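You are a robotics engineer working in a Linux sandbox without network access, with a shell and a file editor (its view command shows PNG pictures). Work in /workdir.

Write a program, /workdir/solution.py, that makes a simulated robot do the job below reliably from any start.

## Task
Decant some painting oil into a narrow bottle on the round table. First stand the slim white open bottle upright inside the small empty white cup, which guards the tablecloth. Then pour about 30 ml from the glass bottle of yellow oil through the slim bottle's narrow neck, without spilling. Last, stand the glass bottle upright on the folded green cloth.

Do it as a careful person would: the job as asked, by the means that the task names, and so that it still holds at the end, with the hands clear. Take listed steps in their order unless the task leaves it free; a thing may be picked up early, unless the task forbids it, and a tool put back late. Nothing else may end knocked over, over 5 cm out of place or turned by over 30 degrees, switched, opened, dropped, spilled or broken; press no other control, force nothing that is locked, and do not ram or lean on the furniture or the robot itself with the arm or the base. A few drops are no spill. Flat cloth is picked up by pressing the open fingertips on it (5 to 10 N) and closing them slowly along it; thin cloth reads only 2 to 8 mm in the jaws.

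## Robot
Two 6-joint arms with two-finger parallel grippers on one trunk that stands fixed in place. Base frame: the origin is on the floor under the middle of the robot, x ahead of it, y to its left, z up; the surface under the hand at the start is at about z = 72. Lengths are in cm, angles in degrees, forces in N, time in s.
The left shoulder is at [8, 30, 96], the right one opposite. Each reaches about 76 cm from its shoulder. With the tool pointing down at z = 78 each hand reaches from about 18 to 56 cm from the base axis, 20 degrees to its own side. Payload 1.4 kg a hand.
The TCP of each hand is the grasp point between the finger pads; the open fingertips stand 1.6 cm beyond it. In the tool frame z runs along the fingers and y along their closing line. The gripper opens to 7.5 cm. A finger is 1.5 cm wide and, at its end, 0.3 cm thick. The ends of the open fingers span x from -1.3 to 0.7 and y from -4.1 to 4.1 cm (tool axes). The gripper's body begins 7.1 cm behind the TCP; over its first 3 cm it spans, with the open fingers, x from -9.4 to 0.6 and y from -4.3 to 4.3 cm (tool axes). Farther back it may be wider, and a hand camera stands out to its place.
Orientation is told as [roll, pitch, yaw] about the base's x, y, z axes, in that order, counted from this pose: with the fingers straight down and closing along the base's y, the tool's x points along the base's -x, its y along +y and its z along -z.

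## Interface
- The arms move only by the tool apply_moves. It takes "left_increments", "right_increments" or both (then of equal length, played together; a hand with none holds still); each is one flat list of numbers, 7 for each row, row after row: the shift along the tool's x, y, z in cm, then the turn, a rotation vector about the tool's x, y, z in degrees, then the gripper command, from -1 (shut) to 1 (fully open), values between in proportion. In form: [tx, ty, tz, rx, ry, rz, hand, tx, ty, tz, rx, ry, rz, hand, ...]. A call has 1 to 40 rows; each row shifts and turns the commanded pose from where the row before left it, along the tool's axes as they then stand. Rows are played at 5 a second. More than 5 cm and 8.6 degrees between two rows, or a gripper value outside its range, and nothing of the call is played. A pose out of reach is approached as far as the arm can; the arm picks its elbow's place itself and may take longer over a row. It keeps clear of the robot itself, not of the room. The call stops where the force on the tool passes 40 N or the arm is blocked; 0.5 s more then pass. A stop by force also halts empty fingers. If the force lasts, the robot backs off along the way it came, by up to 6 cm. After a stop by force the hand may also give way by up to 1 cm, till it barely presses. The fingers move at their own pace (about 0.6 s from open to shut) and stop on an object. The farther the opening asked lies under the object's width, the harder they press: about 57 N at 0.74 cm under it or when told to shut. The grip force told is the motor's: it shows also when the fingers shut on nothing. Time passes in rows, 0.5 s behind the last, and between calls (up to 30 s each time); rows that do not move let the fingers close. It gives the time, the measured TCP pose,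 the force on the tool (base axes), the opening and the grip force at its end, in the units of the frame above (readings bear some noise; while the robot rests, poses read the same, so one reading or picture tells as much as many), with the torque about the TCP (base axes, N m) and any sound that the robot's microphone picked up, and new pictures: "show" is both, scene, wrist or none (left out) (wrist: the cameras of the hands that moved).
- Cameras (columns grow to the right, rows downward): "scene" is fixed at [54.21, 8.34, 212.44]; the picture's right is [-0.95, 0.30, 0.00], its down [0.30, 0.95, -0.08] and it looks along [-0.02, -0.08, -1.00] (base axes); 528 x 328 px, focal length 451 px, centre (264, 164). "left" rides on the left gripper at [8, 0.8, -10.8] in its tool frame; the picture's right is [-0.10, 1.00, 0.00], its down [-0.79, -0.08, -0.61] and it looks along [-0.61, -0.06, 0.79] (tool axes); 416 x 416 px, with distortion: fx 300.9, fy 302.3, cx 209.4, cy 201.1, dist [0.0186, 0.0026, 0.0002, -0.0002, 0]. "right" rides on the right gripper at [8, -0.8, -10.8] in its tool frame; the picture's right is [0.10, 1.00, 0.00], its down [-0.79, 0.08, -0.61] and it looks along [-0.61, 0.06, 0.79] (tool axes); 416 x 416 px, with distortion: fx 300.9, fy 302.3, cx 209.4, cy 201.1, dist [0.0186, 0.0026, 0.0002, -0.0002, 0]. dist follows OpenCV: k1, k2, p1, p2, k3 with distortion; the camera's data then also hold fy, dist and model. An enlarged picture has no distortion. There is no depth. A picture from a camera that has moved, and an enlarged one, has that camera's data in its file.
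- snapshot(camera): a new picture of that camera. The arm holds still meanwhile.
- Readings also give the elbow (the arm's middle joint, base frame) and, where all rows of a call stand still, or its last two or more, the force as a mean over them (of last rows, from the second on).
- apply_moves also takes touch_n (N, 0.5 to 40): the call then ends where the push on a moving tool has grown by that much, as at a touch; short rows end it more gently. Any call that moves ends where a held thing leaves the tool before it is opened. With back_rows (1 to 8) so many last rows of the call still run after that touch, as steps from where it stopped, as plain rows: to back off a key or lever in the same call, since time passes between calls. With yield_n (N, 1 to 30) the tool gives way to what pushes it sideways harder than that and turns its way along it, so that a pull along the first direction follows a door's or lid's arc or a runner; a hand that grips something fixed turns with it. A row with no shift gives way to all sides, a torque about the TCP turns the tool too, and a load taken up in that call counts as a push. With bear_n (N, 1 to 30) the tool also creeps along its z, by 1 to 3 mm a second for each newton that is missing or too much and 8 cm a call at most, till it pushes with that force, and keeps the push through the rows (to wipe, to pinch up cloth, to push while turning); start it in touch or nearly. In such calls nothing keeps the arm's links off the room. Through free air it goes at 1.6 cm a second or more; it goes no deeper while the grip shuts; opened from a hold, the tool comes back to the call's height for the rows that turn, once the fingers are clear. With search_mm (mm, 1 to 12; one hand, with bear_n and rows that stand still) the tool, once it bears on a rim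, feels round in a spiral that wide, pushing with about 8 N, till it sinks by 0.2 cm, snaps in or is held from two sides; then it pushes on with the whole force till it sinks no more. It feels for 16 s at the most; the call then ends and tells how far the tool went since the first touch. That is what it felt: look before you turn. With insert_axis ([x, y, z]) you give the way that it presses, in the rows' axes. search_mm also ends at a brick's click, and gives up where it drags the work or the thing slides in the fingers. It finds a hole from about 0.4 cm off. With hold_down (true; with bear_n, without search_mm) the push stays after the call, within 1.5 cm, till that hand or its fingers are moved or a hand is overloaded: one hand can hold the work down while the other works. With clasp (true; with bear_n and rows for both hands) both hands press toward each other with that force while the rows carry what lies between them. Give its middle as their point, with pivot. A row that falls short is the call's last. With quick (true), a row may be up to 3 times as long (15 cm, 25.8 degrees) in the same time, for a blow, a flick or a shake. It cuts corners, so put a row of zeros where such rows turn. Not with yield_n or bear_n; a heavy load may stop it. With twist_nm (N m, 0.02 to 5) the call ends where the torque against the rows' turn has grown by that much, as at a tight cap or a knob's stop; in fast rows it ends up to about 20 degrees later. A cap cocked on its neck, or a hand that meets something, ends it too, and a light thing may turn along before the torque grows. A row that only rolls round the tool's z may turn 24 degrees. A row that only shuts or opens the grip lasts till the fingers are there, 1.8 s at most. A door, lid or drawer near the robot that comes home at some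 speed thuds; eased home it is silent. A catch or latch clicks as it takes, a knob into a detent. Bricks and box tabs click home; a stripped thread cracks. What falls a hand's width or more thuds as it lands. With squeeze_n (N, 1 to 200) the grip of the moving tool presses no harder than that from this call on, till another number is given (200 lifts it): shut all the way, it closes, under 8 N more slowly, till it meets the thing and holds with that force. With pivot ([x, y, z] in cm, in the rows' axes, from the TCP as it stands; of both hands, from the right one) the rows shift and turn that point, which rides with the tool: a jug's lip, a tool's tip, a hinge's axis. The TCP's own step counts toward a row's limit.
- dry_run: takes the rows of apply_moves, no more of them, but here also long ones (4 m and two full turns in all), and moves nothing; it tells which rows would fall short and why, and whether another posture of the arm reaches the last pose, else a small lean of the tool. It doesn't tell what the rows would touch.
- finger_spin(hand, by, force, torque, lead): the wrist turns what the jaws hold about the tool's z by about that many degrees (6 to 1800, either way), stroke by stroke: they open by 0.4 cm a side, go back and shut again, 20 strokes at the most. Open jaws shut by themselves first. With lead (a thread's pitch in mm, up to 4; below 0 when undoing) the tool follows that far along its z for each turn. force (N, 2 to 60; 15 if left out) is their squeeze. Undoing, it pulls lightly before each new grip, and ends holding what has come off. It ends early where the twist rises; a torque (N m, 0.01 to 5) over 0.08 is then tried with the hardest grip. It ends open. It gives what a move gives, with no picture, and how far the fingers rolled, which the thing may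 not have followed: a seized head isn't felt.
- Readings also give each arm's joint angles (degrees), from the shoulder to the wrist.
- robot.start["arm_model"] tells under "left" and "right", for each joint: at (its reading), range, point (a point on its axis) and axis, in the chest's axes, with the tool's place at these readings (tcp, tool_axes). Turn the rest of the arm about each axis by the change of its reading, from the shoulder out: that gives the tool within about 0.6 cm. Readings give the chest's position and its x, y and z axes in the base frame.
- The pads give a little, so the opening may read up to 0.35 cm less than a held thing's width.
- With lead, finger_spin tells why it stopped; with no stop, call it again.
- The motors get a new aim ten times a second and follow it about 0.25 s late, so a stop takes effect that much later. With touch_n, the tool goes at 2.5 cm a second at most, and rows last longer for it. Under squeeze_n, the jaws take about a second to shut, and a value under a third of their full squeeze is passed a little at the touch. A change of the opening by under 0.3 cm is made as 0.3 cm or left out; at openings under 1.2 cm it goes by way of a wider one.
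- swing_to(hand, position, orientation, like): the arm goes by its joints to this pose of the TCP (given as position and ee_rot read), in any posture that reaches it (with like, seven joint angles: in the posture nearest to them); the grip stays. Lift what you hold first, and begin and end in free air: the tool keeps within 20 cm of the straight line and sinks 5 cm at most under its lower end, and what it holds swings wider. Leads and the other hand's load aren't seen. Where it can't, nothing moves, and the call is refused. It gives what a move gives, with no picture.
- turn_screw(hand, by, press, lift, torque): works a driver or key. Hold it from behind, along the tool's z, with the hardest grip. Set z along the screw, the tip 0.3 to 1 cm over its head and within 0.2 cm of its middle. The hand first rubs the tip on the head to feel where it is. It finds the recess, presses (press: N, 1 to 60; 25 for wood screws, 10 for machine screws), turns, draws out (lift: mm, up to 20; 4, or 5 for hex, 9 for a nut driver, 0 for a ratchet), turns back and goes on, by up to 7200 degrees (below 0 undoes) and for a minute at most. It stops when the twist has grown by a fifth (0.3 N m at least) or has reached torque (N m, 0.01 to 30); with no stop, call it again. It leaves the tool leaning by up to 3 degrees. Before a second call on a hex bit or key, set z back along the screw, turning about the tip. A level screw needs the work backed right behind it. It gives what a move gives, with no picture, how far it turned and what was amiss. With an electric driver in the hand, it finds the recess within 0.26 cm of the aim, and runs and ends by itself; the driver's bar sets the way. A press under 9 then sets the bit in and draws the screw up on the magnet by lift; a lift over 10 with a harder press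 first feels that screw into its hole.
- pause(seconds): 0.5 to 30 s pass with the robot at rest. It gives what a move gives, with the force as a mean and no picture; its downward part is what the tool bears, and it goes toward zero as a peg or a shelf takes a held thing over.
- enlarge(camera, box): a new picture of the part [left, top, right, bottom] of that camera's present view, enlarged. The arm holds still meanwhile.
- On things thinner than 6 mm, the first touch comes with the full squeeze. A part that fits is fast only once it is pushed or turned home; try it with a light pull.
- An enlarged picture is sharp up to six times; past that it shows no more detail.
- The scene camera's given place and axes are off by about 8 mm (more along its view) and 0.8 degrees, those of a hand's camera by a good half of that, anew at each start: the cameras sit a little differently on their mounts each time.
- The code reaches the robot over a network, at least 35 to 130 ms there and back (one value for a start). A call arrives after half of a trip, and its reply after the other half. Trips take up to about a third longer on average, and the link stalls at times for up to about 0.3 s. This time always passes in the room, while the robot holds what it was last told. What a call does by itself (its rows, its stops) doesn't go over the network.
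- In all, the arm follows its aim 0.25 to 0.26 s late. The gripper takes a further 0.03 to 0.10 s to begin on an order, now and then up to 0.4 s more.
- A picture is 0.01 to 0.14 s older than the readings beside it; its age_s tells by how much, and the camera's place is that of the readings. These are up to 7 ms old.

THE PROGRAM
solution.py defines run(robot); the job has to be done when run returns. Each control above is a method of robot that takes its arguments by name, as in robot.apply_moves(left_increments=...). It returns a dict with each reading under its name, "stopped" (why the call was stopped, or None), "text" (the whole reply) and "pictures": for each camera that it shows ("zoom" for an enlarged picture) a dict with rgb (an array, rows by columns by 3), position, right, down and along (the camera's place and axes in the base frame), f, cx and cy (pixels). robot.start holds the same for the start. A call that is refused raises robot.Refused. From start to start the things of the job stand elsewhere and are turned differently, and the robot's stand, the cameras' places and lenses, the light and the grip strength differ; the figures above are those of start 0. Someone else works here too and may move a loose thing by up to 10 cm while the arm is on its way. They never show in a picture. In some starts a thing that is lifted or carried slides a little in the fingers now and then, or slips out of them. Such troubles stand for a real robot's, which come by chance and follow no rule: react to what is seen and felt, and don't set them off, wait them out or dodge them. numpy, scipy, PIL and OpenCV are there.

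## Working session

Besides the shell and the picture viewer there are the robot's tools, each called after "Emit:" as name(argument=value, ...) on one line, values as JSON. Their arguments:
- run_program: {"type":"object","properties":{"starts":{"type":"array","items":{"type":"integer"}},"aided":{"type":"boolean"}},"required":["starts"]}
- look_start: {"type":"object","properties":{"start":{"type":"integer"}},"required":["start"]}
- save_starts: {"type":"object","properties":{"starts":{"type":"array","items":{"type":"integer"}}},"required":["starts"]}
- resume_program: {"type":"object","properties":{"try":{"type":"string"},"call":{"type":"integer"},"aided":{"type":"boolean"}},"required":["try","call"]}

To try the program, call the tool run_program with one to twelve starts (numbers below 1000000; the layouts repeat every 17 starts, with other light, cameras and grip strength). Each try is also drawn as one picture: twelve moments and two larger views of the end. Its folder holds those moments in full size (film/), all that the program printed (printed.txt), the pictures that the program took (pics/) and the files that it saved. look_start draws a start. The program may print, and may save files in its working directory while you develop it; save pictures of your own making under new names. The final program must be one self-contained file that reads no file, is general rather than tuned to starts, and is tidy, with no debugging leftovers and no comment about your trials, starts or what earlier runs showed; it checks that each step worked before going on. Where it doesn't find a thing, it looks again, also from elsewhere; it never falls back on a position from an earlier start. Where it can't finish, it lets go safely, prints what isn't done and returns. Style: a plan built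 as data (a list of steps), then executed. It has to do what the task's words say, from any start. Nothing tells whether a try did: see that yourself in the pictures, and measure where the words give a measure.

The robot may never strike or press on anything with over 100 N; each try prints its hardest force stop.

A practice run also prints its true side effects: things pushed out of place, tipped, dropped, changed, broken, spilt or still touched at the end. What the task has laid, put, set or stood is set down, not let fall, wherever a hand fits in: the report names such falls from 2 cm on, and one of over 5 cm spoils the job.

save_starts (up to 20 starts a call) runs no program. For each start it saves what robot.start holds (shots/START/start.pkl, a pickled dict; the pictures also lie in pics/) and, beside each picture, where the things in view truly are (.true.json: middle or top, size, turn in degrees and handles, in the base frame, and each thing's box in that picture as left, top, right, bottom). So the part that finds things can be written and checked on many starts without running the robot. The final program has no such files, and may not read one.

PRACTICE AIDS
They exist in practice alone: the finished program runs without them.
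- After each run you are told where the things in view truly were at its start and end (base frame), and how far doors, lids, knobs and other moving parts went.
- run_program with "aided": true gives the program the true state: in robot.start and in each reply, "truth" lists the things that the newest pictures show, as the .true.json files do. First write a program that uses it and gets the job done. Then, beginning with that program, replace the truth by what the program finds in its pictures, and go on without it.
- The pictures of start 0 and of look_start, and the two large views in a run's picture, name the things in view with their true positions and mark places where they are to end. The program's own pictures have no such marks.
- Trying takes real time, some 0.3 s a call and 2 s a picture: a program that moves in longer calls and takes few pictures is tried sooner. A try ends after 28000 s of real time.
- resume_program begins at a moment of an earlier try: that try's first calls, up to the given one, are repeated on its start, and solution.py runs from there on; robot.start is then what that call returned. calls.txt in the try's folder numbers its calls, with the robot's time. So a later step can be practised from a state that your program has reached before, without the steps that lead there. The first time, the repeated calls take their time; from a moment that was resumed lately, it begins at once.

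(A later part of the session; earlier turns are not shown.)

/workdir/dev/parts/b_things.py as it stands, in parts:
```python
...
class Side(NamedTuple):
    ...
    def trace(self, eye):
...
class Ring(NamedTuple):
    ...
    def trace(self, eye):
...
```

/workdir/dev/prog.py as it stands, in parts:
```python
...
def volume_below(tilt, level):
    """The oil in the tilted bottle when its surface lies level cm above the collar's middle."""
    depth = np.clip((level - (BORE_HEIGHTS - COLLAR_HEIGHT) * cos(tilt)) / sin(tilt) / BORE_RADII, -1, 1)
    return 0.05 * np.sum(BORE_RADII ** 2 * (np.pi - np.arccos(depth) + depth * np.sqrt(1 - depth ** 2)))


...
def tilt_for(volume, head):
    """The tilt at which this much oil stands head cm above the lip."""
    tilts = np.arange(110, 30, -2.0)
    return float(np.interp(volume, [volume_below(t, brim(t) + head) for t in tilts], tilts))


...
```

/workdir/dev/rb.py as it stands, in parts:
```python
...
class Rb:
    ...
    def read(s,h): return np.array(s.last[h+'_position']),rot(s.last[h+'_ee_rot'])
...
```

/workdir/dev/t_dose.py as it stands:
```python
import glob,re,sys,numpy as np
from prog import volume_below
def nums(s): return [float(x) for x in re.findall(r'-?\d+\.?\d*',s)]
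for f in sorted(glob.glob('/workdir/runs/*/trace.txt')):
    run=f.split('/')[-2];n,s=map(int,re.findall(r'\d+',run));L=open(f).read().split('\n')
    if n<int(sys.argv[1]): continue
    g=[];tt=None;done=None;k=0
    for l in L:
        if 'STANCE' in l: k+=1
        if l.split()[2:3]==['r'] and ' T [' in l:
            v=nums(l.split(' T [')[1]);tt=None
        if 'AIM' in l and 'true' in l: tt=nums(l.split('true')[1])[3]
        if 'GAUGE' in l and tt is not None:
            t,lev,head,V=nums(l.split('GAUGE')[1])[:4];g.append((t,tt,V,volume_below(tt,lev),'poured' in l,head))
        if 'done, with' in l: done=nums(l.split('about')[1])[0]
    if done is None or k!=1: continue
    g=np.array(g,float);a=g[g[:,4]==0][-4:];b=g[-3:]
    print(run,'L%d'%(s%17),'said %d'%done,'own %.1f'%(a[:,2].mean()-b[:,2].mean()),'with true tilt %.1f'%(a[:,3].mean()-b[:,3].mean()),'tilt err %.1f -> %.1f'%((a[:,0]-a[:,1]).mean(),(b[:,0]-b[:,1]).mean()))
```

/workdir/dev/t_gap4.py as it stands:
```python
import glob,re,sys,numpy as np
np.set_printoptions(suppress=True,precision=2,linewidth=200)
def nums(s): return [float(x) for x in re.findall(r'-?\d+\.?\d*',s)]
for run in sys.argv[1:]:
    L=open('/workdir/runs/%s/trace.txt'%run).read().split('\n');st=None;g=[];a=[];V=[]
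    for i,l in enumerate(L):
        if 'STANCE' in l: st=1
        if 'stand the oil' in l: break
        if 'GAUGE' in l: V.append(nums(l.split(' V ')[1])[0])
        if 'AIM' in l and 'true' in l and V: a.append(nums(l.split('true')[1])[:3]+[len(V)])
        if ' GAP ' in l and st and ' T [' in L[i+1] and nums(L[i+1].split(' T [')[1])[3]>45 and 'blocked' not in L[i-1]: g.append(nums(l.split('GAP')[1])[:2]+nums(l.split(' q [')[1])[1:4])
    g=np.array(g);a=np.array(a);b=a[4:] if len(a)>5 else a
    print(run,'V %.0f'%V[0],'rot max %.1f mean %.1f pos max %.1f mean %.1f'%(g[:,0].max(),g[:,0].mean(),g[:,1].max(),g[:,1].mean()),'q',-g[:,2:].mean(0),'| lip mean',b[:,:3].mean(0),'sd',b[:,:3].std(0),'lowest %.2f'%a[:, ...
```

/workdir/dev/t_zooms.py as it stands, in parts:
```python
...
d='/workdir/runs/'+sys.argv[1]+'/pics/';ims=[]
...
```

```bash
cd /workdir/dev; cp /tmp/solution_048.py ../solution.py; python t_gap6.py 50; python t_gap4.py $(cd ../runs; ls -d 050_*); python t_dose.py 50; grep -h STANCE ../runs/050_*/trace.txt; python - <<'E'
import glob,re,numpy as np
for pat in('047','050'):
  for f in sorted(glob.glob('/workdir/runs/%s_*/trace.txt'%pat)):
    T=open(f).read();o=f.split('/')[-2]
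    for k in('MOUTH','KNOWN_MOUTH','BAND','COLLAR'):
        v=np.array(re.findall(r'see %s sc ([\d.]+) q ([\d.]+)'%k,T),float)
        o+=' | %s sc %.2f/%.2f q %.2f/%.2f'%(k,v[:,0].min(),v[:,0].mean(),v[:,1].min(),v[:,1].mean())
    print(o, 'setbacks',T.count('setback:'))
E
grep -n "^MOUTH\|^KNOWN_MOUTH\|^BAND\|^COLLAR" -A2 parts/b_things.py; cat t_zooms.py
```

```text
050_start170 L0 V204 n23 gap min 3.4 mean 4.0 max 5.2 sag 3.9 | min-sag -0.4 dq sd 0.47 max 1.3 | trim [-0.9 -1.3]
050_start120 L1 V214 n23 gap min 2.7 mean 3.6 max 5.0 sag 4.0 | min-sag -0.8 dq sd 0.39 max 1.3 | trim [-0.9 -0.6]
050_start205 L1 V212 n23 gap min 2.7 mean 3.5 max 4.1 sag 4.0 | min-sag -0.8 dq sd 0.37 max 0.6 | trim [-1.1 -0.6]
050_start239 L1 V205 n22 gap min 2.7 mean 3.4 max 4.0 sag 4.0 | min-sag -1.1 dq sd 0.52 max 0.8 | trim [-1.2 -0.5]
050_start165 L12 V186 n22 gap min 2.5 mean 3.6 max 4.3 sag 3.9 | min-sag -0.6 dq sd 0.44 max 1.1 | trim [-0.8 -0.8]
050_start151 L15 V198 n22 gap min 3.2 mean 3.7 max 4.1 sag 4.0 | min-sag -0.7 dq sd 0.27 max 0.6 | trim [-0.9 -0.7]
050_start120 V 214 rot max 5.8 mean 5.2 pos max 3.9 mean 3.1 q [0.8  0.71 3.57] | lip mean [ 0.   -0.26  1.48] sd [0.09 0.19 0.37] lowest 0.41 n 23
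050_start151 V 198 rot max 5.8 mean 5.0 pos max 3.6 mean 2.9 q [0.8  0.62 3.71] | lip mean [-0.03 -0.08  1.44] sd [0.08 0.06 0.26] lowest 1.02 n 22
050_start165 V 186 rot max 5.4 mean 5.0 pos max 3.2 mean 2.9 q [0.72 0.56 3.57] | lip mean [-0.33  0.01  1.22] sd [0.15 0.12 0.17] lowest 1.02 n 22
050_start170 V 204 rot max 6.0 mean 5.3 pos max 3.8 mean 3.1 q [0.84 0.41 3.99] | lip mean [-0.1   0.08  1.47] sd [0.15 0.15 0.38] lowest 0.74 n 23
050_start205 V 212 rot max 6.4 mean 5.2 pos max 3.9 mean 3.1 q [0.78 0.77 3.55] | lip mean [ 0.   -0.22  1.37] sd [0.09 0.16 0.36] lowest 0.64 n 23
050_start239 V 205 rot max 6.3 mean 5.2 pos max 4.1 mean 3.2 q [0.8  0.96 3.4 ] | lip mean [ 0.01 -0.07  1.32] sd [0.11 0.15 0.42] lowest 0.51 n 22
050_start120 L1 said 33 own 33.1 with true tilt 38.8 tilt err -1.6 -> -1.7
050_start151 L15 said 31 own 30.8 with true tilt 30.7 tilt err 0.3 -> 0.2
050_start165 L12 said 28 own 29.0 with true tilt 29.5 tilt err -0.1 -> -0.2
050_start170 L0 said 31 own 30.8 with true tilt 29.2 tilt err 0.7 -> 0.7
050_start205 L1 said 32 own 32.2 with true tilt 37.5 tilt err -1.4 -> -1.6
050_start239 L1 said 31 own 31.7 with true tilt 36.0 tilt err -1.4 -> -1.4
55 t111 STANCE 150 25 52 watch [-6.   28.85 -0.42]
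55 t115 STANCE 170 5 52 watch [-3.22 29.48 -0.79]
55 t113 STANCE 150 25 52 watch [-5.29 27.18 -0.55]
56 t120 STANCE 150 25 58 watch [-2.91 27.41 -0.9 ]
55 t113 STANCE 150 25 52 watch [-3.41 27.55 -0.45]
55 t111 STANCE 150 25 52 watch [-5.68 26.76 -0.48]
047_start103 | MOUTH sc 0.36/0.36 q 0.86/0.86 | KNOWN_MOUTH sc 0.51/0.83 q 0.74/0.88 | BAND sc 0.80/0.88 q 0.92/0.96 | COLLAR sc 0.46/0.64 q 0.79/0.87 setbacks 0
047_start120 | MOUTH sc 1.00/1.00 q 0.90/0.90 | KNOWN_MOUTH sc 0.31/0.73 q 0.75/0.79 | BAND sc 0.68/0.92 q 0.90/0.97 | COLLAR sc 0.48/0.63 q 0.83/0.89 setbacks 0
047_start145 | MOUTH sc 0.97/0.97 q 0.98/0.98 | KNOWN_MOUTH sc 0.29/0.68 q 0.78/0.89 | BAND sc 0.71/0.86 q 0.78/0.94 | COLLAR sc 0.47/0.61 q 0.78/0.89 setbacks 0
047_start163 | MOUTH sc 1.00/1.00 q 0.93/0.93 | KNOWN_MOUTH sc 0.68/0.77 q 0.76/0.82 | BAND sc 0.65/0.79 q 0.80/0.90 | COLLAR sc 0.43/0.61 q 0.76/0.88 setbacks 0
047_start205 | MOUTH sc 0.44/0.44 q 0.86/0.86 | KNOWN_MOUTH sc 0.74/0.90 q 0.74/0.79 | BAND sc 0.73/0.88 q 0.86/0.94 | COLLAR sc 0.43/0.69 q 0.74/0.89 setbacks 0
050_start120 | MOUTH sc 0.50/0.50 q 0.97/0.97 | KNOWN_MOUTH sc 0.71/0.94 q 0.77/0.81 | BAND sc 0.48/0.82 q 0.74/0.93 | COLLAR sc 0.47/0.66 q 0.80/0.88 setbacks 0
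050_start151 | MOUTH sc 0.98/0.98 q 0.92/0.92 | KNOWN_MOUTH sc 0.69/0.93 q 0.77/0.87 | BAND sc 0.90/0.93 q 0.99/1.00 | COLLAR sc 0.49/0.71 q 0.81/0.91 setbacks 0
050_start165 | MOUTH sc 0.79/0.79 q 0.96/0.96 | KNOWN_MOUTH sc 0.31/0.51 q 0.90/0.96 | BAND sc 0.35/0.73 q 0.64/0.89 | COLLAR sc 0.47/0.69 q 0.80/0.89 setbacks 0
050_start170 | MOUTH sc 1.00/1.00 q 0.94/0.94 | KNOWN_MOUTH sc 0.66/0.90 q 0.74/0.79 | BAND sc 0.44/0.70 q 0.72/0.87 | COLLAR sc 0.47/0.64 q 0.80/0.87 setbacks 0
050_start205 | MOUTH sc 0.47/0.47 q 0.95/0.95 | KNOWN_MOUTH sc 0.70/0.93 q 0.80/0.89 | BAND sc 0.71/0.85 q 0.80/0.93 | COLLAR sc 0.42/0.62 q 0.76/0.87 setbacks 0
050_start239 | MOUTH sc 0.64/0.64 q 1.00/1.00 | KNOWN_MOUTH sc 0.52/0.93 q 0.76/0.81 | BAND sc 0.41/0.77 q 0.69/0.92 | COLLAR sc 0.36/0.64 q 0.76/0.88 setbacks 0
135:COLLAR_EDGE = (Ring(1.48, 11.82, "foot"), Ring(1.48, 12.35, "top", 0.5))
136:COLLAR_BAND = (Ring(1.48, 11.82, "lower"), Ring(1.24, 12.45, "upper"))
137:COLLAR_RINGS = (Ring(1.48, 11.82, "foot"), Ring(1.48, 12.35, "top"), Ring(1.255, 12.45, "hole"))
138:COLLAR_FLANK = Shape((Ring(1.48, 11.82, "lower"), Side(1.48, 11.82, 1.48, 12.35), Ring(1.24, 12.45, "upper", 0.5)))
139-LABEL = (Ring(2.9, 1.6, "lower"), Side(2.9, 1.6, 2.9, 7.4), Ring(2.9, 7.4, "upper"))
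140-OIL_BODY = Shape((Ring(2.75, 0.4, "foot"), Side(2.85, 0.4, 2.85, 7.6), Ring(2.8, 7.6, "top")),
--
152:MOUTH = Thing("slim bottle's mouth", 1.5, SLIM_HEIGHT,
153-              (Cue("solid", SLIM_TOP, (0.3,), 0.3), Cue("light", Shape(SLIM_HOLE), (0.08,), 0.3, 0.1)),
154-              1.0, NECK.shape, NECK.colours)
155:KNOWN_MOUTH = replace(MOUTH, enough=0.4)
156-TIP = Thing("slim bottle's top edge", 1.5, SLIM_HEIGHT,
157-            (Cue("dark", SLIM_TOP._replace(edges=SLIM_TOP.edges[1:]), (0.1,), 0.1, 0.1),), 0.5)
--
172:COLLAR = Thing("oil bottle's collar", 2.9, OIL_HEIGHT,
173-               tuple(Cue("light", Shape(edges), (0.08,), 0.08, 0.1) for edges in (COLLAR_RINGS[:2], COLLAR_RINGS[2:])),
174-               0.25, Shape(COLLAR_RINGS))
175:BAND = Thing("oil bottle's collar", 2.9, OIL_HEIGHT,
176-             (Cue("grey", Shape(COLLAR_BAND), (0.1, 0.25)), Cue("matte", COLLAR_FLANK, (0.07,), 0.07, 0.25)),
177-             0.8, COLLAR_FLANK, ("matte",))
import sys,glob,json
from draw import *
np.set_printoptions(suppress=True,precision=2,linewidth=220)
d='/workdir/runs/'+sys.argv[1]+'/pics/';ims=[]
calls={int(l.split()[0]):float(l.split()[1]) for l in open(d+'../calls.txt') if l[0].isdigit()}
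for f in sorted(glob.glob(d+'*_zoom.png')):
    n=int(f.split('/')[-1][:3]);im=np.array(Image.open(f).convert('RGB'));im=cv2.resize(im,(260,260),interpolation=cv2.INTER_AREA)
    cv2.putText(im,'%d t%.0f'%(n,calls.get(n,0)),(3,16),0,0.55,(255,255,0),1);ims.append(im)
sheet(ims,6)
```

```bash
cd /workdir/dev; python - <<'E'
from prog import *
from scipy.optimize import brentq
for V in (210,180,150,120):
    print('V',V,'lip tilt %.0f'%tilt_for(V,-0.15))
    for t in (45,52,58,64,70,76,82):
        if t>tilt_for(V,-0.15)+3: continue
        l=brentq(lambda l:volume_below(t,l)-V,-8,3)
        print('   t',t,'level %.2f'%l,'dV/dt %.1f'%(volume_below(t+.5,l)-volume_below(t-.5,l)),'dV/dl %.0f'%((volume_below(t,l+.05)-volume_below(t,l-.05))*10))
E
for r in 050_start120 050_start205 047_start163; do grep -E "GAUGE|AIM" ../runs/$r/trace.txt | awk '/AIM/{t=$NF} /GAUGE/{print $1,$5,"true",t,"level",$7,"V",$11}' | tr '\n' ';'; echo; done; python t_zooms.py 050_start120
```

```text
V 210 lip tilt 69
   t 45 level -1.80 dV/dt -1.1 dV/dl 25
   t 52 level -1.46 dV/dt -1.4 dV/dl 27
   t 58 level -1.14 dV/dt -1.7 dV/dl 29
   t 64 level -0.78 dV/dt -2.0 dV/dl 33
   t 70 level -0.39 dV/dt -2.6 dV/dl 39
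V 180 lip tilt 75
   t 45 level -2.87 dV/dt -1.7 dV/dl 31
   t 52 level -2.45 dV/dt -2.1 dV/dl 33
   t 58 level -2.05 dV/dt -2.6 dV/dl 36
   t 64 level -1.60 dV/dt -3.2 dV/dl 41
   t 70 level -1.09 dV/dt -4.2 dV/dl 47
   t 76 level -0.53 dV/dt -5.4 dV/dl 57
V 150 lip tilt 78
   t 45 level -3.81 dV/dt -2.2 dV/dl 33
   t 52 level -3.30 dV/dt -2.8 dV/dl 37
   t 58 level -2.82 dV/dt -3.5 dV/dl 41
   t 64 level -2.28 dV/dt -4.4 dV/dl 47
   t 70 level -1.69 dV/dt -5.5 dV/dl 53
   t 76 level -1.05 dV/dt -6.0 dV/dl 57
V 120 lip tilt 82
   t 45 level -4.71 dV/dt -2.7 dV/dl 33
   t 52 level -4.10 dV/dt -3.5 dV/dl 38
   t 58 level -3.52 dV/dt -4.4 dV/dl 44
   t 64 level -2.90 dV/dt -5.4 dV/dl 50
   t 70 level -2.24 dV/dt -5.9 dV/dl 54
   t 76 level -1.58 dV/dt -6.2 dV/dl 56
   t 82 level -0.92 dV/dt -6.4 dV/dl 60
60 50.8 true 52 level -1.36 V 214.2;63 56.7 true 58 level -1.03 V 215.1;66 61.0 true 63 level -0.70 V 217.8;69 64.6 true 66 level -0.57 V 215.6;72 65.8 true 67 level -0.47 V 216.6;75 67.1 true 69 level -0.40 V 216.3;79 70.1 true 71 level -0.26 V 215.0;82 72.0 true 74 level -0.16 V 214.1;85 73.4 true 75 level -0.15 V 210.4;88 73.7 true 75 level -0.16 V 209.2;91 74.9 true 76 level -0.15 V 205.5;94 74.6 true 77 level -0.18 V 204.8;97 75.7 true 78 level -0.23 V 198.0;100 77.0 true 79 level -0.17 V 195.1;103 76.6 true 78 level -0.30 V 189.8;106 76.2 true 78 level -0.32 V 190.7;109 76.5 true 79 level -0.28 V 191.3;112 77.7 true 80 level -0.28 V 185.0;115 68.0 true 80 level -1.23 V 181.6;118 71.1 true 73 level -0.94 V 182.6;121 72.6 true 74 level -0.78 V 183.5;124 74.1 true 76 level -0.63 V 184.3;
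61 51.1 true 53 level -1.42 V 212.3;64 56.6 true 58 level -1.17 V 211.3;67 62.2 true 63 level -0.83 V 211.9;70 65.0 true 67 level -0.64 V 212.6;73 66.6 true 68 level -0.49 V 214.3;76 67.6 true 69 level -0.45 V 213.5;82 70.5 true 72 level -0.27 V 213.7;85 72.6 true 74 level -0.18 V 211.6;88 73.9 true 75 level -0.17 V 208.1;91 74.2 true 76 level -0.21 V 205.0;94 74.7 true 76 level -0.20 V 203.7;97 75.3 true 77 level -0.18 V 202.4;100 75.9 true 78 level -0.23 V 197.0;103 76.2 true 78 level -0.24 V 195.0;106 77.2 true 79 level -0.20 V 192.2;109 78.1 true 80 level -0.20 V 187.3;112 77.5 true 79 level -0.36 V 181.7;115 68.3 true 79 level -1.22 V 180.9;118 71.4 true 73 level -0.97 V 179.7;121 73.0 true 75 level -0.77 V 182.1;124 74.7 true 76 level -0.63 V 180.9;
62 63.0 true 62 level -0.94 V 206.8;65 66.4 true 65 level -0.71 V 207.1;68 68.4 true 67 level -0.64 V 204.8;71 69.7 true 68 level -0.58 V 203.4;75 72.2 true 71 level -0.45 V 200.9;78 74.6 true 73 level -0.23 V 202.8;81 75.3 true 74 level -0.19 V 201.6;84 76.2 true 75 level -0.20 V 197.4;87 76.5 true 75 level -0.24 V 193.3;90 77.4 true 76 level -0.25 V 188.1;93 77.9 true 76 level -0.23 V 186.7;96 78.4 true 77 level -0.22 V 184.7;99 79.2 true 78 level -0.25 V 178.6;102 79.2 true 77 level -0.29 V 176.3;105 69.1 true 77 level -1.13 V 181.8;108 71.2 true 70 level -0.94 V 181.8;111 73.3 true 72 level -0.80 V 179.2;114 74.0 true 73 level -0.71 V 180.6;118 77.0 true 75 level -0.50 V 176.1;121 68.8 true 75 level -1.16 V 181.5;124 71.6 true 70 level -0.93 V 180.8;127 73.1 true 72 level -0.80 V 180.4;130 74.3 true 73 level -0.74 V 177.2;134 76.9 true 76 level -0.46 V 178.7;137 77.7 true 76 level -0.39 V 178.8;140 78.5 true 77 level -0.34 V 177.1;143 78.5 true 77 level -0.34 V 176.9;146 78.4 true 77 level -0.37 V 175.6;149 69.0 true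 77 level -1.18 V 180.2;152 71.5 true 70 level -1.00 V 177.7;155 73.6 true 72 level -0.83 V 176.1;158 74.8 true 73 level -0.70 V 176.7;
```

View /workdir/dev/m.png

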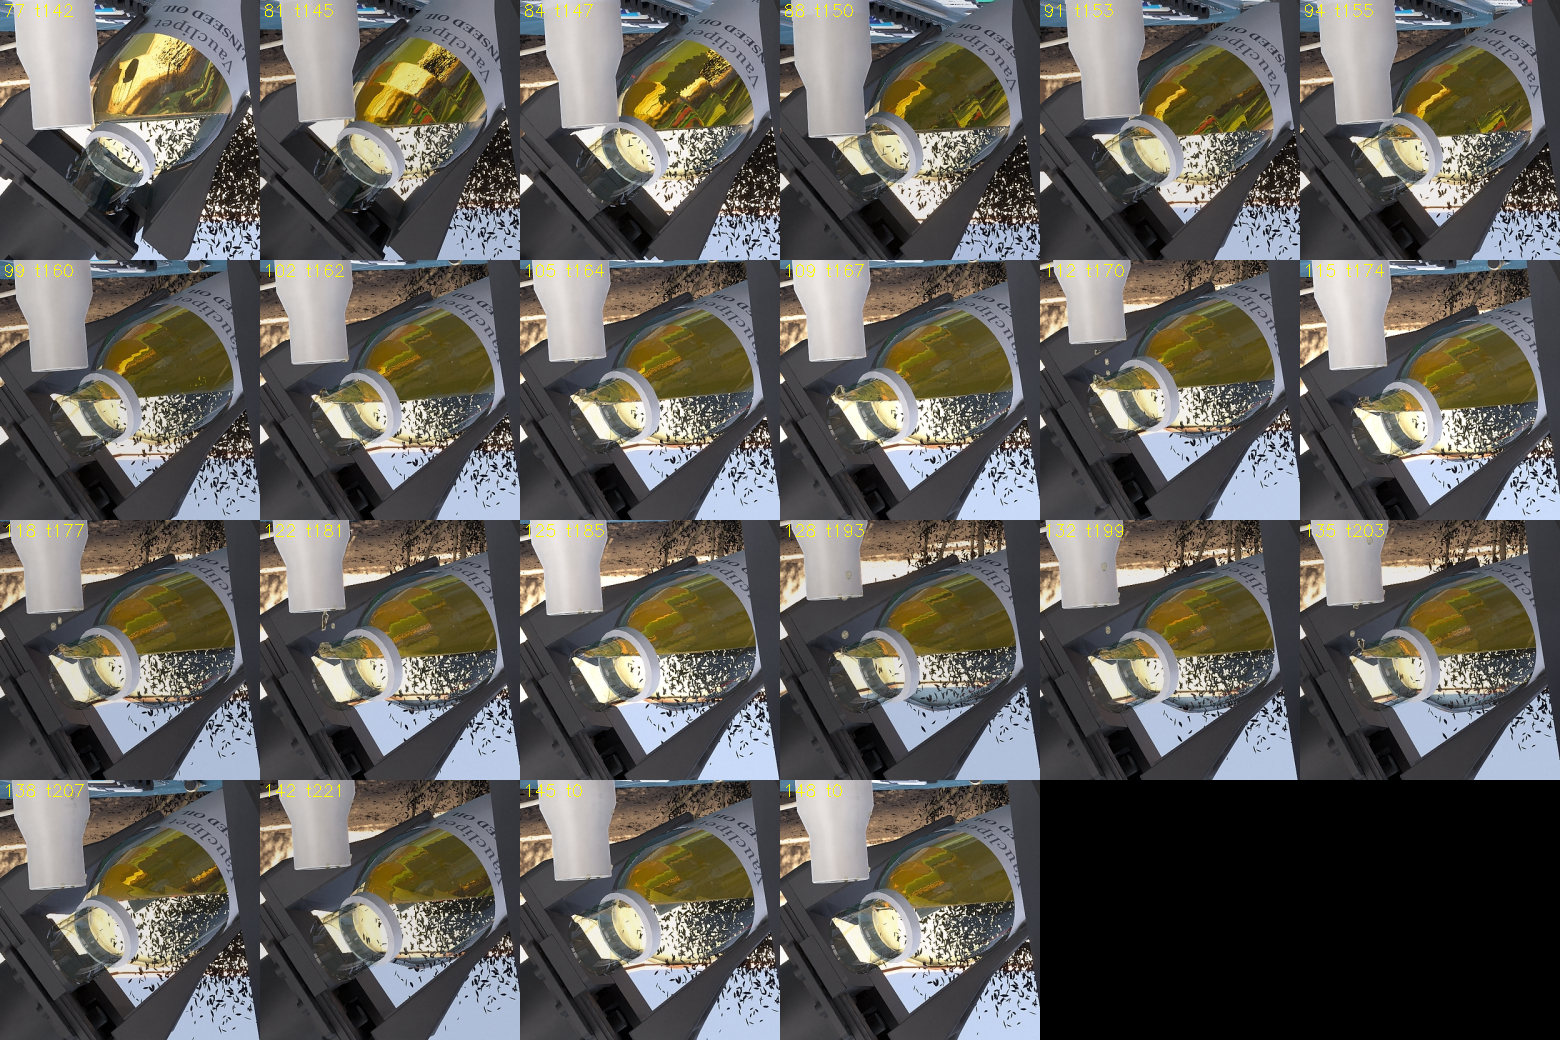

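```bash
cd /workdir/dev; cat parts/c_vision.py; sed -n 1,185p parts/b_things.py; cat draw.py | head -60
```

```text
# ---------------------------------------------------------------- pictures

class Sighting(NamedTuple):
    """seen is the pose as the camera has it; place is the foot's position with the camera's lean
    taken out; quality is the share of the outline that lies on edges."""
    seen: Pose
    place: np.ndarray
    quality: float


class View:
    """A picture with its camera and the colour maps that things are told by."""

    def __init__(self, picture, correction=Pose()):
        self.eye = correction @ np.array(picture["position"], float)
        self.axes = np.array([picture["right"], picture["down"], picture["along"]], float) @ correction.R.T
        self.focal = np.array([picture["f"], picture.get("fy", picture["f"])])
        self.centre = np.array([picture["cx"], picture["cy"]]) - 0.5
        self.bulge = picture.get("dist", (0.0,))[0]
        rgb = cv2.GaussianBlur(np.asarray(picture["rgb"], np.float32), (0, 0), 0.7) + 6
        r, g, b = cv2.split(rgb)
        self.size = np.array(r.shape[::-1])
        low, high = np.minimum(np.minimum(r, g), b), np.maximum(np.maximum(r, g), b)
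        cyan = (g + b - 2 * r) / (g + b + 2 * r)
        tablecloth = (cyan > 0.17) & (b > g)
        tint, shade = ((np.median(cyan[tablecloth]), np.median(r[tablecloth])) if tablecloth.mean() > 0.02
                       else (0.3, 60.0))
        solid = 1 - ramp(cyan / tint, 0.4, 0.7)
        white = ramp(low / shade, 1.05, 1.55) * ramp(low / high, 0.55, 0.7) * solid
        light = np.sqrt(low / 255)
        disc = cv2.getStructuringElement(cv2.MORPH_ELLIPSE, (9, 9))
        matte = cv2.morphologyEx(light * (1 - 0.5 * ramp(high, 225, 245)), cv2.MORPH_OPEN, disc)
        self.maps = {
            "light": light,
            "red": np.sqrt(r / 255),
            "matte": matte,
            "grey": ramp(low / high, 0.65, 0.8) * ramp(matte, 0.5, 0.62),
            "dark": 1 - np.sqrt(high / 255),
            "solid": solid,
            "white": white,
            "oil": ramp((g - b) / (g + b), -0.06, 0.02) * (1 - white) * solid,
            "warm": 0.5 * (r - b) / (r + b + 20),
            "green": ramp((g - np.maximum(r, b)) / g, 0.1, 0.22) - (1 - solid) * (b > g),
        }

    def project(self, points):
        local = (points - self.eye) @ self.axes.T
        xy = local[..., :2] / np.maximum(local[..., 2:], 0.1)
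        return self.centre + self.focal * xy * (1 + self.bulge * np.sum(xy * xy, -1, keepdims=True))

    def frame(self, point, half):
        """The box of pixels that shows half cm around a place."""
        size = round(2 * half * self.focal[0] / np.linalg.norm(point - self.eye))
        corner = np.clip(np.round(self.project(point) - size / 2), 0, self.size - size)
        return [int(v) for v in (*corner, *(corner + size))]

    def sample(self, image, points):
        """The image's values at these places; nan outside the picture."""
        uv = self.project(points)
        return ndimage.map_coordinates(image, [uv[..., 1], uv[..., 0]], order=1, cval=np.nan)

    def match(self, thing, feet, R=np.eye(3)):
        """How well (0 to 1) the thing would explain the picture with its foot at each of these places."""
        cell = np.linalg.norm(self.eye - feet.mean(0)) / 25
        eyes, index = np.unique(np.round((self.eye - feet) @ R / cell), axis=0, return_inverse=True)
        scores = np.ones(len(feet))
        for cue in thing.cues:
            live = scores >= 0.3 * scores.max()
            outline = tuple(cue.shape.outline(cell * eyes))
            points, normals, length = (part[:, outline[2].any(0)][index[live]] for part in outline)
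            points, normals = feet[live, None] + points @ R.T, normals @ R.T
            value = np.mean([self.sample(self.maps[cue.colour], points - d * normals) for d in cue.depths], 0)
            if cue.beyond is not None:
                value -= self.sample(self.maps[cue.colour], points + cue.beyond * normals)
            whole, shown = length.sum(1), np.sum(length * np.isfinite(value), 1)
            mean = np.nansum(length * np.clip(value / cue.full, -0.5, 1), 1) / np.maximum(shown, 0.7 * whole + 1)
            scores[live] *= np.where(whole > 0, np.maximum(mean, 0.1), cue is not thing.cues[0])
            scores[~live] = 0
        return scores

    def locate(self, thing, expected, pivot, spread, *axes):
        """Measure a thing from where it is expected and from the best matches on a grid around there."""
        shifts = grid(np.zeros(3), *axes)
        scores = self.match(thing, expected.p + shifts, expected.R)
        top, reach = scores.max(), 1.5 * max(step for _, _, step in axes)
        across = np.cross(shifts, unit(expected.at(10) - self.eye))
        best = self.fit(thing.shape, expected, pivot, spread, reach, 0.0, thing.colours)
        merit = best.quality - 0.05
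        for handicap in (0.0, 0.05, 0.1, 0.1):
            k = scores.argmax()
            if scores[k] > 0.7 * top and merit < 0.97 - handicap:
                found = self.fit(thing.shape, expected, pivot, spread, reach, shifts[k], thing.colours)
                if found.quality - handicap > merit:
                    best, merit = found, found.quality - handicap
                scores[np.linalg.norm(across - across[k], axis=1) < reach] = 0
        if best.quality < (0.55 if top > 0.3 * thing.enough else 0.8):
            raise Trouble(f"the {thing.name} is not where it was expected")
        return best

    def fit(self, shape, expected, pivot, spread, reach, shift=0.0, colours=("light",)):
        """Pull an outline onto the picture's edges. The pose may shift from the expected one
        and lean about pivot; spread holds the likely size of each (x, y, z, lean)."""
        axis = np.concatenate([np.zeros(3), expected.R[:, 2]])
        prior = np.diag(np.array([*spread, spread[3], spread[3]], float) ** -2) + 1e4 * np.outer(axis, axis)
        state = np.concatenate([np.zeros(3) + shift, np.zeros(3)])
        pixel = np.linalg.norm(expected.at(10) - self.eye) / self.focal[0]
        fine = max(0.06, 1.5 * pixel)
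        for span in np.geomspace(max(reach, 2 * fine), 2 * fine, 6):
            pose = expected.moved(state[:3]).turned(state[3:], pivot)
            points, normals, length = (a[0] for a in shape.outline((pose.inverse() @ self.eye)[None]))
            points, normals = pose @ points, normals @ pose.R.T
            images = [cv2.GaussianBlur(self.maps[colour], (0, 0), max(0.5, span / pixel / 10)) for colour in colours]
            gaps, strength = self._nearest_edges(images, points, normals, span)
            shown = np.sum(length * np.isfinite(gaps))
            gaps = np.nan_to_num(gaps)
            slopes = np.hstack([normals, np.radians(np.cross(points - pivot, normals))])
            change = np.zeros(6)
            for _ in range(6):
                agree = 1 / (1 + ((gaps - slopes @ change) / (0.3 * span)) ** 2) ** 2
                weighted = slopes.T * length * strength * agree / (0.5 * fine) ** 2
                change = np.linalg.solve(weighted @ slopes + prior, weighted @ gaps - prior @ state)
            state += change
        close = np.abs(gaps - slopes @ change) < fine
        quality = np.sum(length * strength * close) / max(shown, 0.4 * length.sum(), 1e-6)
        return Sighting(expected.moved(state[:3]).turned(state[3:], pivot), expected.p + state[:3], quality)

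    def _nearest_edges(self, images, points, normals, span):
        """Along each normal: how far off one of the images falls most steeply, and how clearly (0 to 1)."""
        steps = np.linspace(-1.25, 1.25, 31) * span
        values = np.array([self.sample(image, points[:, None] + steps[:, None] * normals[:, None]) for image in images])
        fall = np.nan_to_num(values[..., :-4] - values[..., 4:])
        contrast, fall = np.abs(fall).max(0), np.maximum(fall, -0.35 * fall).max(0)
        steps, rows = steps[2:-2], np.arange(len(points))
        peak = (fall[:, 1:-1] >= fall[:, :-2]) & (fall[:, 1:-1] > fall[:, 2:])
        merit = peak * np.sqrt(fall[:, 1:-1]) * np.exp(-0.5 * (steps[1:-1] / (0.8 * span)) ** 2)
        k = merit.argmax(1) + 1
        before, top, after = fall[rows, k - 1], fall[rows, k], fall[rows, k + 1]
        nudge = np.clip(0.5 * (after - before) / (2 * top - before - after + 1e-9), -0.5, 0.5)
        gaps = np.where(np.isfinite(values[0]).all(1), steps[k] + nudge * (steps[1] - steps[0]), np.nan)
        return gaps, ramp(contrast[rows, k], 0.008, 0.04) * (merit.max(1) > 0) * np.isfinite(gaps)


def grid(centre, *axes):
    """Places around centre; each axis is (direction, half width, step)."""
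    places = np.array(centre, float)[None]
    for direction, half, step in axes:
        n = round(half / step)
        places = (places[:, None] + np.arange(-n, n + 1)[:, None] * step * direction).reshape(-1, 3)
    return places


def box(half, half_up, step):
    """The axes of a grid that lies square to the table."""
    return (X, half, step), (Y, half, step), (UP, half_up, step)


# ---------------------------------------------------------------- shapes

class Side(NamedTuple):
    """The two flanks of a cone's section, from radius r0 at height h0 to r1 at h1."""
    r0: float
    h0: float
    r1: float
    h1: float
    weight: float = 1.0

    def trace(self, eye):
        n = max(2, round((self.h1 - self.h0) / 0.45))
        share = np.tile((np.arange(n) + 0.5) / n, 2)
        r, h = self.r0 + share * (self.r1 - self.r0), self.h0 + share * (self.h1 - self.h0)
        slope = (self.r1 - self.r0) / (self.h1 - self.h0)
        graze = (r + slope * (eye[:, 2:] - h)) / (np.hypot(eye[:, :1], eye[:, 1:2]) + 1e-6)
        angle = np.arctan2(eye[:, 1:2], eye[:, :1]) + np.repeat([1, -1], n) * np.arccos(np.clip(graze, -1, 1))
        radial = np.stack([np.cos(angle), np.sin(angle), 0 * angle], -1)
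        points = r[:, None] * radial + h[:, None] * UP
        along = (UP + slope * radial) * (self.h1 - self.h0) / n
        return points, along, radial - slope * UP, self.weight * (np.abs(graze) < 1)


class Ring(NamedTuple):
    """A circle: the 'top' or 'foot' edge of a solid, the 'upper' or 'lower' edge of a band,
    the edge of a 'hole', or a 'flat' circle."""
    r: float
    h: float
    kind: str
    weight: float = 1.0

    def trace(self, eye):
        n = 36
        angle = np.arange(n) * 2 * np.pi / n
        radial = np.stack([np.cos(angle), np.sin(angle), 0 * angle], -1)
        facing = eye @ radial.T > self.r
        far = np.hypot(eye[:, :1], eye[:, 1:2]) + 1e-6
        rise = np.repeat((eye[:, 2:] - self.h) / far, n, 1)
        seen, outward = {
            "top": (facing != (rise > 0), radial + UP),
            "foot": (facing == (rise > 0), radial - UP),
            "upper": (facing, UP),
            "lower": (facing, -UP),
            "hole": (rise > np.minimum(0.3, far / 70), -radial),
            "flat": (rise > 0, radial),
        }[self.kind]
        along = np.cross(UP, radial) * 2 * np.pi * self.r / n
        spread = np.zeros((len(eye), n, 1))
        return spread + self.r * radial + self.h * UP, spread + along, spread + outward, self.weight * seen


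class Crease(NamedTuple):
    """A straight edge, with a direction that leads out of the body."""
    start: tuple
    end: tuple
    outward: tuple

    def trace(self, eye):
        n = 12
        along = np.subtract(self.end, self.start) / n
        spread = np.zeros((len(eye), n, 1))
        points = spread + self.start + (np.arange(n)[:, None] + 0.5) * along
        return points, spread + along, spread + self.outward, np.ones((len(eye), n))


class Shape(NamedTuple):
    """Edges, and the profile (radius, height) of the body that may lie before or behind them."""
    edges: tuple
    profile: tuple = ()

    def outline(self, eye):
        """For eyes in the thing's own frame: points on the edges, their outward normals square
        to the line of sight, and the visible length of edge that each point stands for."""
        traces = []
        for edge in self.edges:
            points, along, outward, weight = edge.trace(eye)
            across = np.cross(unit(points - eye[:, None]), along)
            normals = unit(across) * np.sign(np.sum(across * outward, -1, keepdims=True))
            length = weight * np.linalg.norm(across, axis=-1)
            if self.profile and getattr(edge, "kind", "") != "hole":
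                length = length * self._misses_body(eye[:, None], points + 0.1 * normals - eye[:, None])
            traces.append((points, normals, length))
        return (np.concatenate(part, 1) for part in zip(*traces))

    def _misses_body(self, eye, rays):
        radii, heights = zip(*self.profile)
        nearest = -np.sum(eye[..., :2] * rays[..., :2], -1) / (np.sum(rays[..., :2] ** 2, -1) + 1e-9)
        clear = True
        for share in [nearest] + [(h - eye[..., 2]) / (rays[..., 2] + 1e-9) for h in heights]:
            x, y, h = np.moveaxis(eye + share[..., None] * rays, -1, 0)
            clear = clear & (np.hypot(x, y) > np.interp(h.round(4), heights, radii, left=-1, right=-1))
        return clear


class Cue(NamedTuple):
    """A colour map is high at depths inside a shape's outline and lower, by full, at beyond outside it."""
    colour: str
    shape: Shape
    depths: tuple
    beyond: float = None
    full: float = 1.0


# ---------------------------------------------------------------- the things

@dataclass(frozen=True, eq=False)
class Thing:
    """A round thing: cues to search it by, the score that counts as found, and a shape to measure it by."""
    name: str
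    radius: float
    height: float
    cues: tuple
    enough: float
    shape: Shape = None
    colours: tuple = ("light",)
    mass: float = 0.0
    squeeze: float = 0.0
    grip_height: float = 0.0


SLIM_HEIGHT, OIL_HEIGHT, COLLAR_HEIGHT = 15.0, 14.3, 12.1
CUP_FLOOR, CUP_PLAY = 0.4, 1.3      # the floor's height, and the room around the slim bottle's foot on it
SLIM_PROFILE = ((1.42, 0.05), (1.47, 7.5), (1.47, 10.0), (1.47, 12.0), (1.06, 13.0), (1.06, SLIM_HEIGHT))
SLIM_HOLE = (Ring(0.93, SLIM_HEIGHT, "hole"),)
SLIM_UPPER = (Side(1.5, 7.5, 1.48, 12.0), Ring(1.47, 12.0, "top"), Side(1.47, 12.0, 1.06, 13.0),
              Side(1.06, 13.0, 1.06, SLIM_HEIGHT), Ring(1.06, SLIM_HEIGHT, "top"))
SLIM_WHOLE = (Ring(1.42, 0.05, "foot"), Side(1.48, 0.2, 1.5, 7.5)) + SLIM_UPPER
SLIM_TOP = Shape((Side(1.06, 14.0, 1.06, SLIM_HEIGHT), Ring(1.06, SLIM_HEIGHT, "top")), SLIM_PROFILE[-2:])
SLIM_FLANKS = Shape((Side(1.48, 0.5, 1.5, 8.0),))
CUP_SHAPE = Shape((Ring(2.85, 0.05, "foot"), Side(2.9, 0.2, 3.65, 7.0), Ring(3.65, 7.0, "top")),
                  ((2.85, 0.05), (3.65, 7.0)))
RIM_SHAPE = Shape((Side(3.38, 4.5, 3.65, 7.0), Ring(3.65, 7.0, "top")), ((1.8, 0.0), (1.8, 20.0)))
COLLAR_EDGE = (Ring(1.48, 11.82, "foot"), Ring(1.48, 12.35, "top", 0.5))
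COLLAR_BAND = (Ring(1.48, 11.82, "lower"), Ring(1.24, 12.45, "upper"))
COLLAR_RINGS = (Ring(1.48, 11.82, "foot"), Ring(1.48, 12.35, "top"), Ring(1.255, 12.45, "hole"))
COLLAR_FLANK = Shape((Ring(1.48, 11.82, "lower"), Side(1.48, 11.82, 1.48, 12.35), Ring(1.24, 12.45, "upper", 0.5)))
LABEL = (Ring(2.9, 1.6, "lower"), Side(2.9, 1.6, 2.9, 7.4), Ring(2.9, 7.4, "upper"))
OIL_BODY = Shape((Ring(2.75, 0.4, "foot"), Side(2.85, 0.4, 2.85, 7.6), Ring(2.8, 7.6, "top")),
                 ((2.75, 0.4), (2.8, 7.6)))

SLIM = Thing("slim bottle", 1.5, SLIM_HEIGHT,
             (Cue("white", Shape(SLIM_WHOLE, SLIM_PROFILE), (0.5,), 0.6),
              Cue("light", Shape(SLIM_HOLE), (0.15,), 0.6, 0.06)),
             0.5, Shape(SLIM_WHOLE + SLIM_HOLE, SLIM_PROFILE), ("light", "warm"),
             mass=0.02, squeeze=20, grip_height=10.2)
NECK = Thing("slim bottle's neck", 1.5, SLIM_HEIGHT,
             (Cue("white", Shape(SLIM_UPPER, SLIM_PROFILE), (0.4,), 0.4),
              Cue("light", Shape(SLIM_HOLE), (0.08,), 0.3, 0.1)),
             0.2, Shape(SLIM_UPPER + SLIM_HOLE, SLIM_PROFILE), ("light", "warm"))
MOUTH = Thing("slim bottle's mouth", 1.5, SLIM_HEIGHT,
              (Cue("solid", SLIM_TOP, (0.3,), 0.3), Cue("light", Shape(SLIM_HOLE), (0.08,), 0.3, 0.1)),
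              1.0, NECK.shape, NECK.colours)
KNOWN_MOUTH = replace(MOUTH, enough=0.4)
TIP = Thing("slim bottle's top edge", 1.5, SLIM_HEIGHT,
            (Cue("dark", SLIM_TOP._replace(edges=SLIM_TOP.edges[1:]), (0.1,), 0.1, 0.1),), 0.5)
SHADED = Thing("slim bottle between the fingers", 1.5, SLIM_HEIGHT,
               (Cue("white", SLIM_FLANKS, (0.25,), 0.25), *TIP.cues), 0.5, SLIM.shape, SLIM.colours)
CUP = Thing("cup", 3.7, 7.0, (Cue("white", CUP_SHAPE, (0.4, 0.8, 2.0), 0.6),), 0.5, CUP_SHAPE)
RIM = Thing("cup's rim", 3.7, 7.0, (Cue("white", RIM_SHAPE, (0.15,), 0.4),), 0.8, RIM_SHAPE)
OIL = Thing("oil bottle", 2.9, OIL_HEIGHT,
            (Cue("solid", OIL_BODY, (0.6,), 0.7),
             Cue("oil", Shape((Ring(2.0, 7.5, "top"), Ring(2.0, 7.5, "foot"))), (0.0,), None, 0.5),
             Cue("light", Shape(COLLAR_EDGE), (0.12,), 0.4, 0.2)),
            0.3, Shape(COLLAR_EDGE + COLLAR_BAND[1:] + tuple(edge._replace(weight=0.4) for edge in LABEL)),
            mass=0.32, squeeze=200, grip_height=7.1)
LABELLED = Thing("oil bottle under the hand", 2.9, OIL_HEIGHT,
                 (Cue("solid", Shape((Side(2.85, 0.4, 2.85, 5.0),)), (0.3,), 0.3),
                  Cue("light", Shape(LABEL[::2]), (0.15,), 0.15, 0.1)),
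                 0.5, Shape(LABEL + COLLAR_EDGE[:1] + (Side(2.87, 7.4, 2.87, 8.5),)), ("light", "warm"))
COLLAR = Thing("oil bottle's collar", 2.9, OIL_HEIGHT,
               tuple(Cue("light", Shape(edges), (0.08,), 0.08, 0.1) for edges in (COLLAR_RINGS[:2], COLLAR_RINGS[2:])),
               0.25, Shape(COLLAR_RINGS))
BAND = Thing("oil bottle's collar", 2.9, OIL_HEIGHT,
             (Cue("grey", Shape(COLLAR_BAND), (0.1, 0.25)), Cue("matte", COLLAR_FLANK, (0.07,), 0.07, 0.25)),
             0.8, COLLAR_FLANK, ("matte",))
CLOTH = Thing("green cloth", 11.0, 2.1,
              (Cue("green", Shape(tuple(Ring(r, 2.1, "flat") for r in (4, 7, 8))), (0.0,)),), 0.45)
CYLINDERS = {SLIM: ((1.5, SLIM_HEIGHT),), CUP: ((3.7, 7.0),), OIL: ((2.9, 10.8), (1.5, OIL_HEIGHT)), CLOTH: ()}
FINGER_EDGES = Shape(tuple(edge for s in (1, -1) for edge in (
    Crease((0.7, 4.09 * s, 0.0), (0.7, 5.25 * s, -3.5), (0, s, 0)),
    Crease((-1.3, 3.75 * s, 0.6), (-4.7, 4.09 * s, -2.0), (0, -s, 0)))))
FINGERS = Thing("hand's fingers", 0.0, 0.0,
                (Cue("dark", FINGER_EDGES, (0.12,), 0.12, 0.1),), 0.5, FINGER_EDGES, ("dark",))
from prog import *
from PIL import Image
from scipy.spatial.transform import Rotation as Rot
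def tool_pose(r,h): return Pose(r[h+'_position'],Rot.from_euler('xyz',r[h+'_ee_rot'],degrees=True).as_matrix()@np.diag([-1.,1,-1]))
def overlay(pic,v,items,k=2,text=''):
    im=cv2.resize(np.ascontiguousarray(pic['rgb']),None,fx=k,fy=k,interpolation=cv2.INTER_CUBIC)
    for shape,pose,col in items:
        if isinstance(shape,np.ndarray): P=pose@shape
        else:
            P,N,L=(a[0] for a in shape.outline((pose.inverse()@v.eye)[None]));P=pose@P[L>0]
        for u in (v.project(P)+0.5)*k-0.5:
            if np.abs(u).max()<5000: cv2.circle(im,tuple(int(x) for x in np.round(u*4)),5,col,-1,cv2.LINE_AA,2)
    if im.shape[0]==im.shape[1]: im=np.ascontiguousarray(im[::-1,::-1])
    cv2.putText(im,text,(3,16),0,0.55,(0,0,0),3);cv2.putText(im,text,(3,16),0,0.55,(255,255,0),1)
    return im
def sheet(ims,cols,out='/workdir/dev/m.png'):
    H=max(i.shape[0] for i in ims);ims=[np.pad(i,((0,H-i.shape[0]),(0,0),(0,0))) for i in ims]
    rows=[np.hstack(ims[i:i+cols]) for i in range(0,len(ims),cols)];W=max(r.shape[1] for r in rows)
    Image.fromarray(np.vstack([np.pad(r,((0,0),(0,W-r.shape[1]),(0,0))) for r in rows])).save(out)
```

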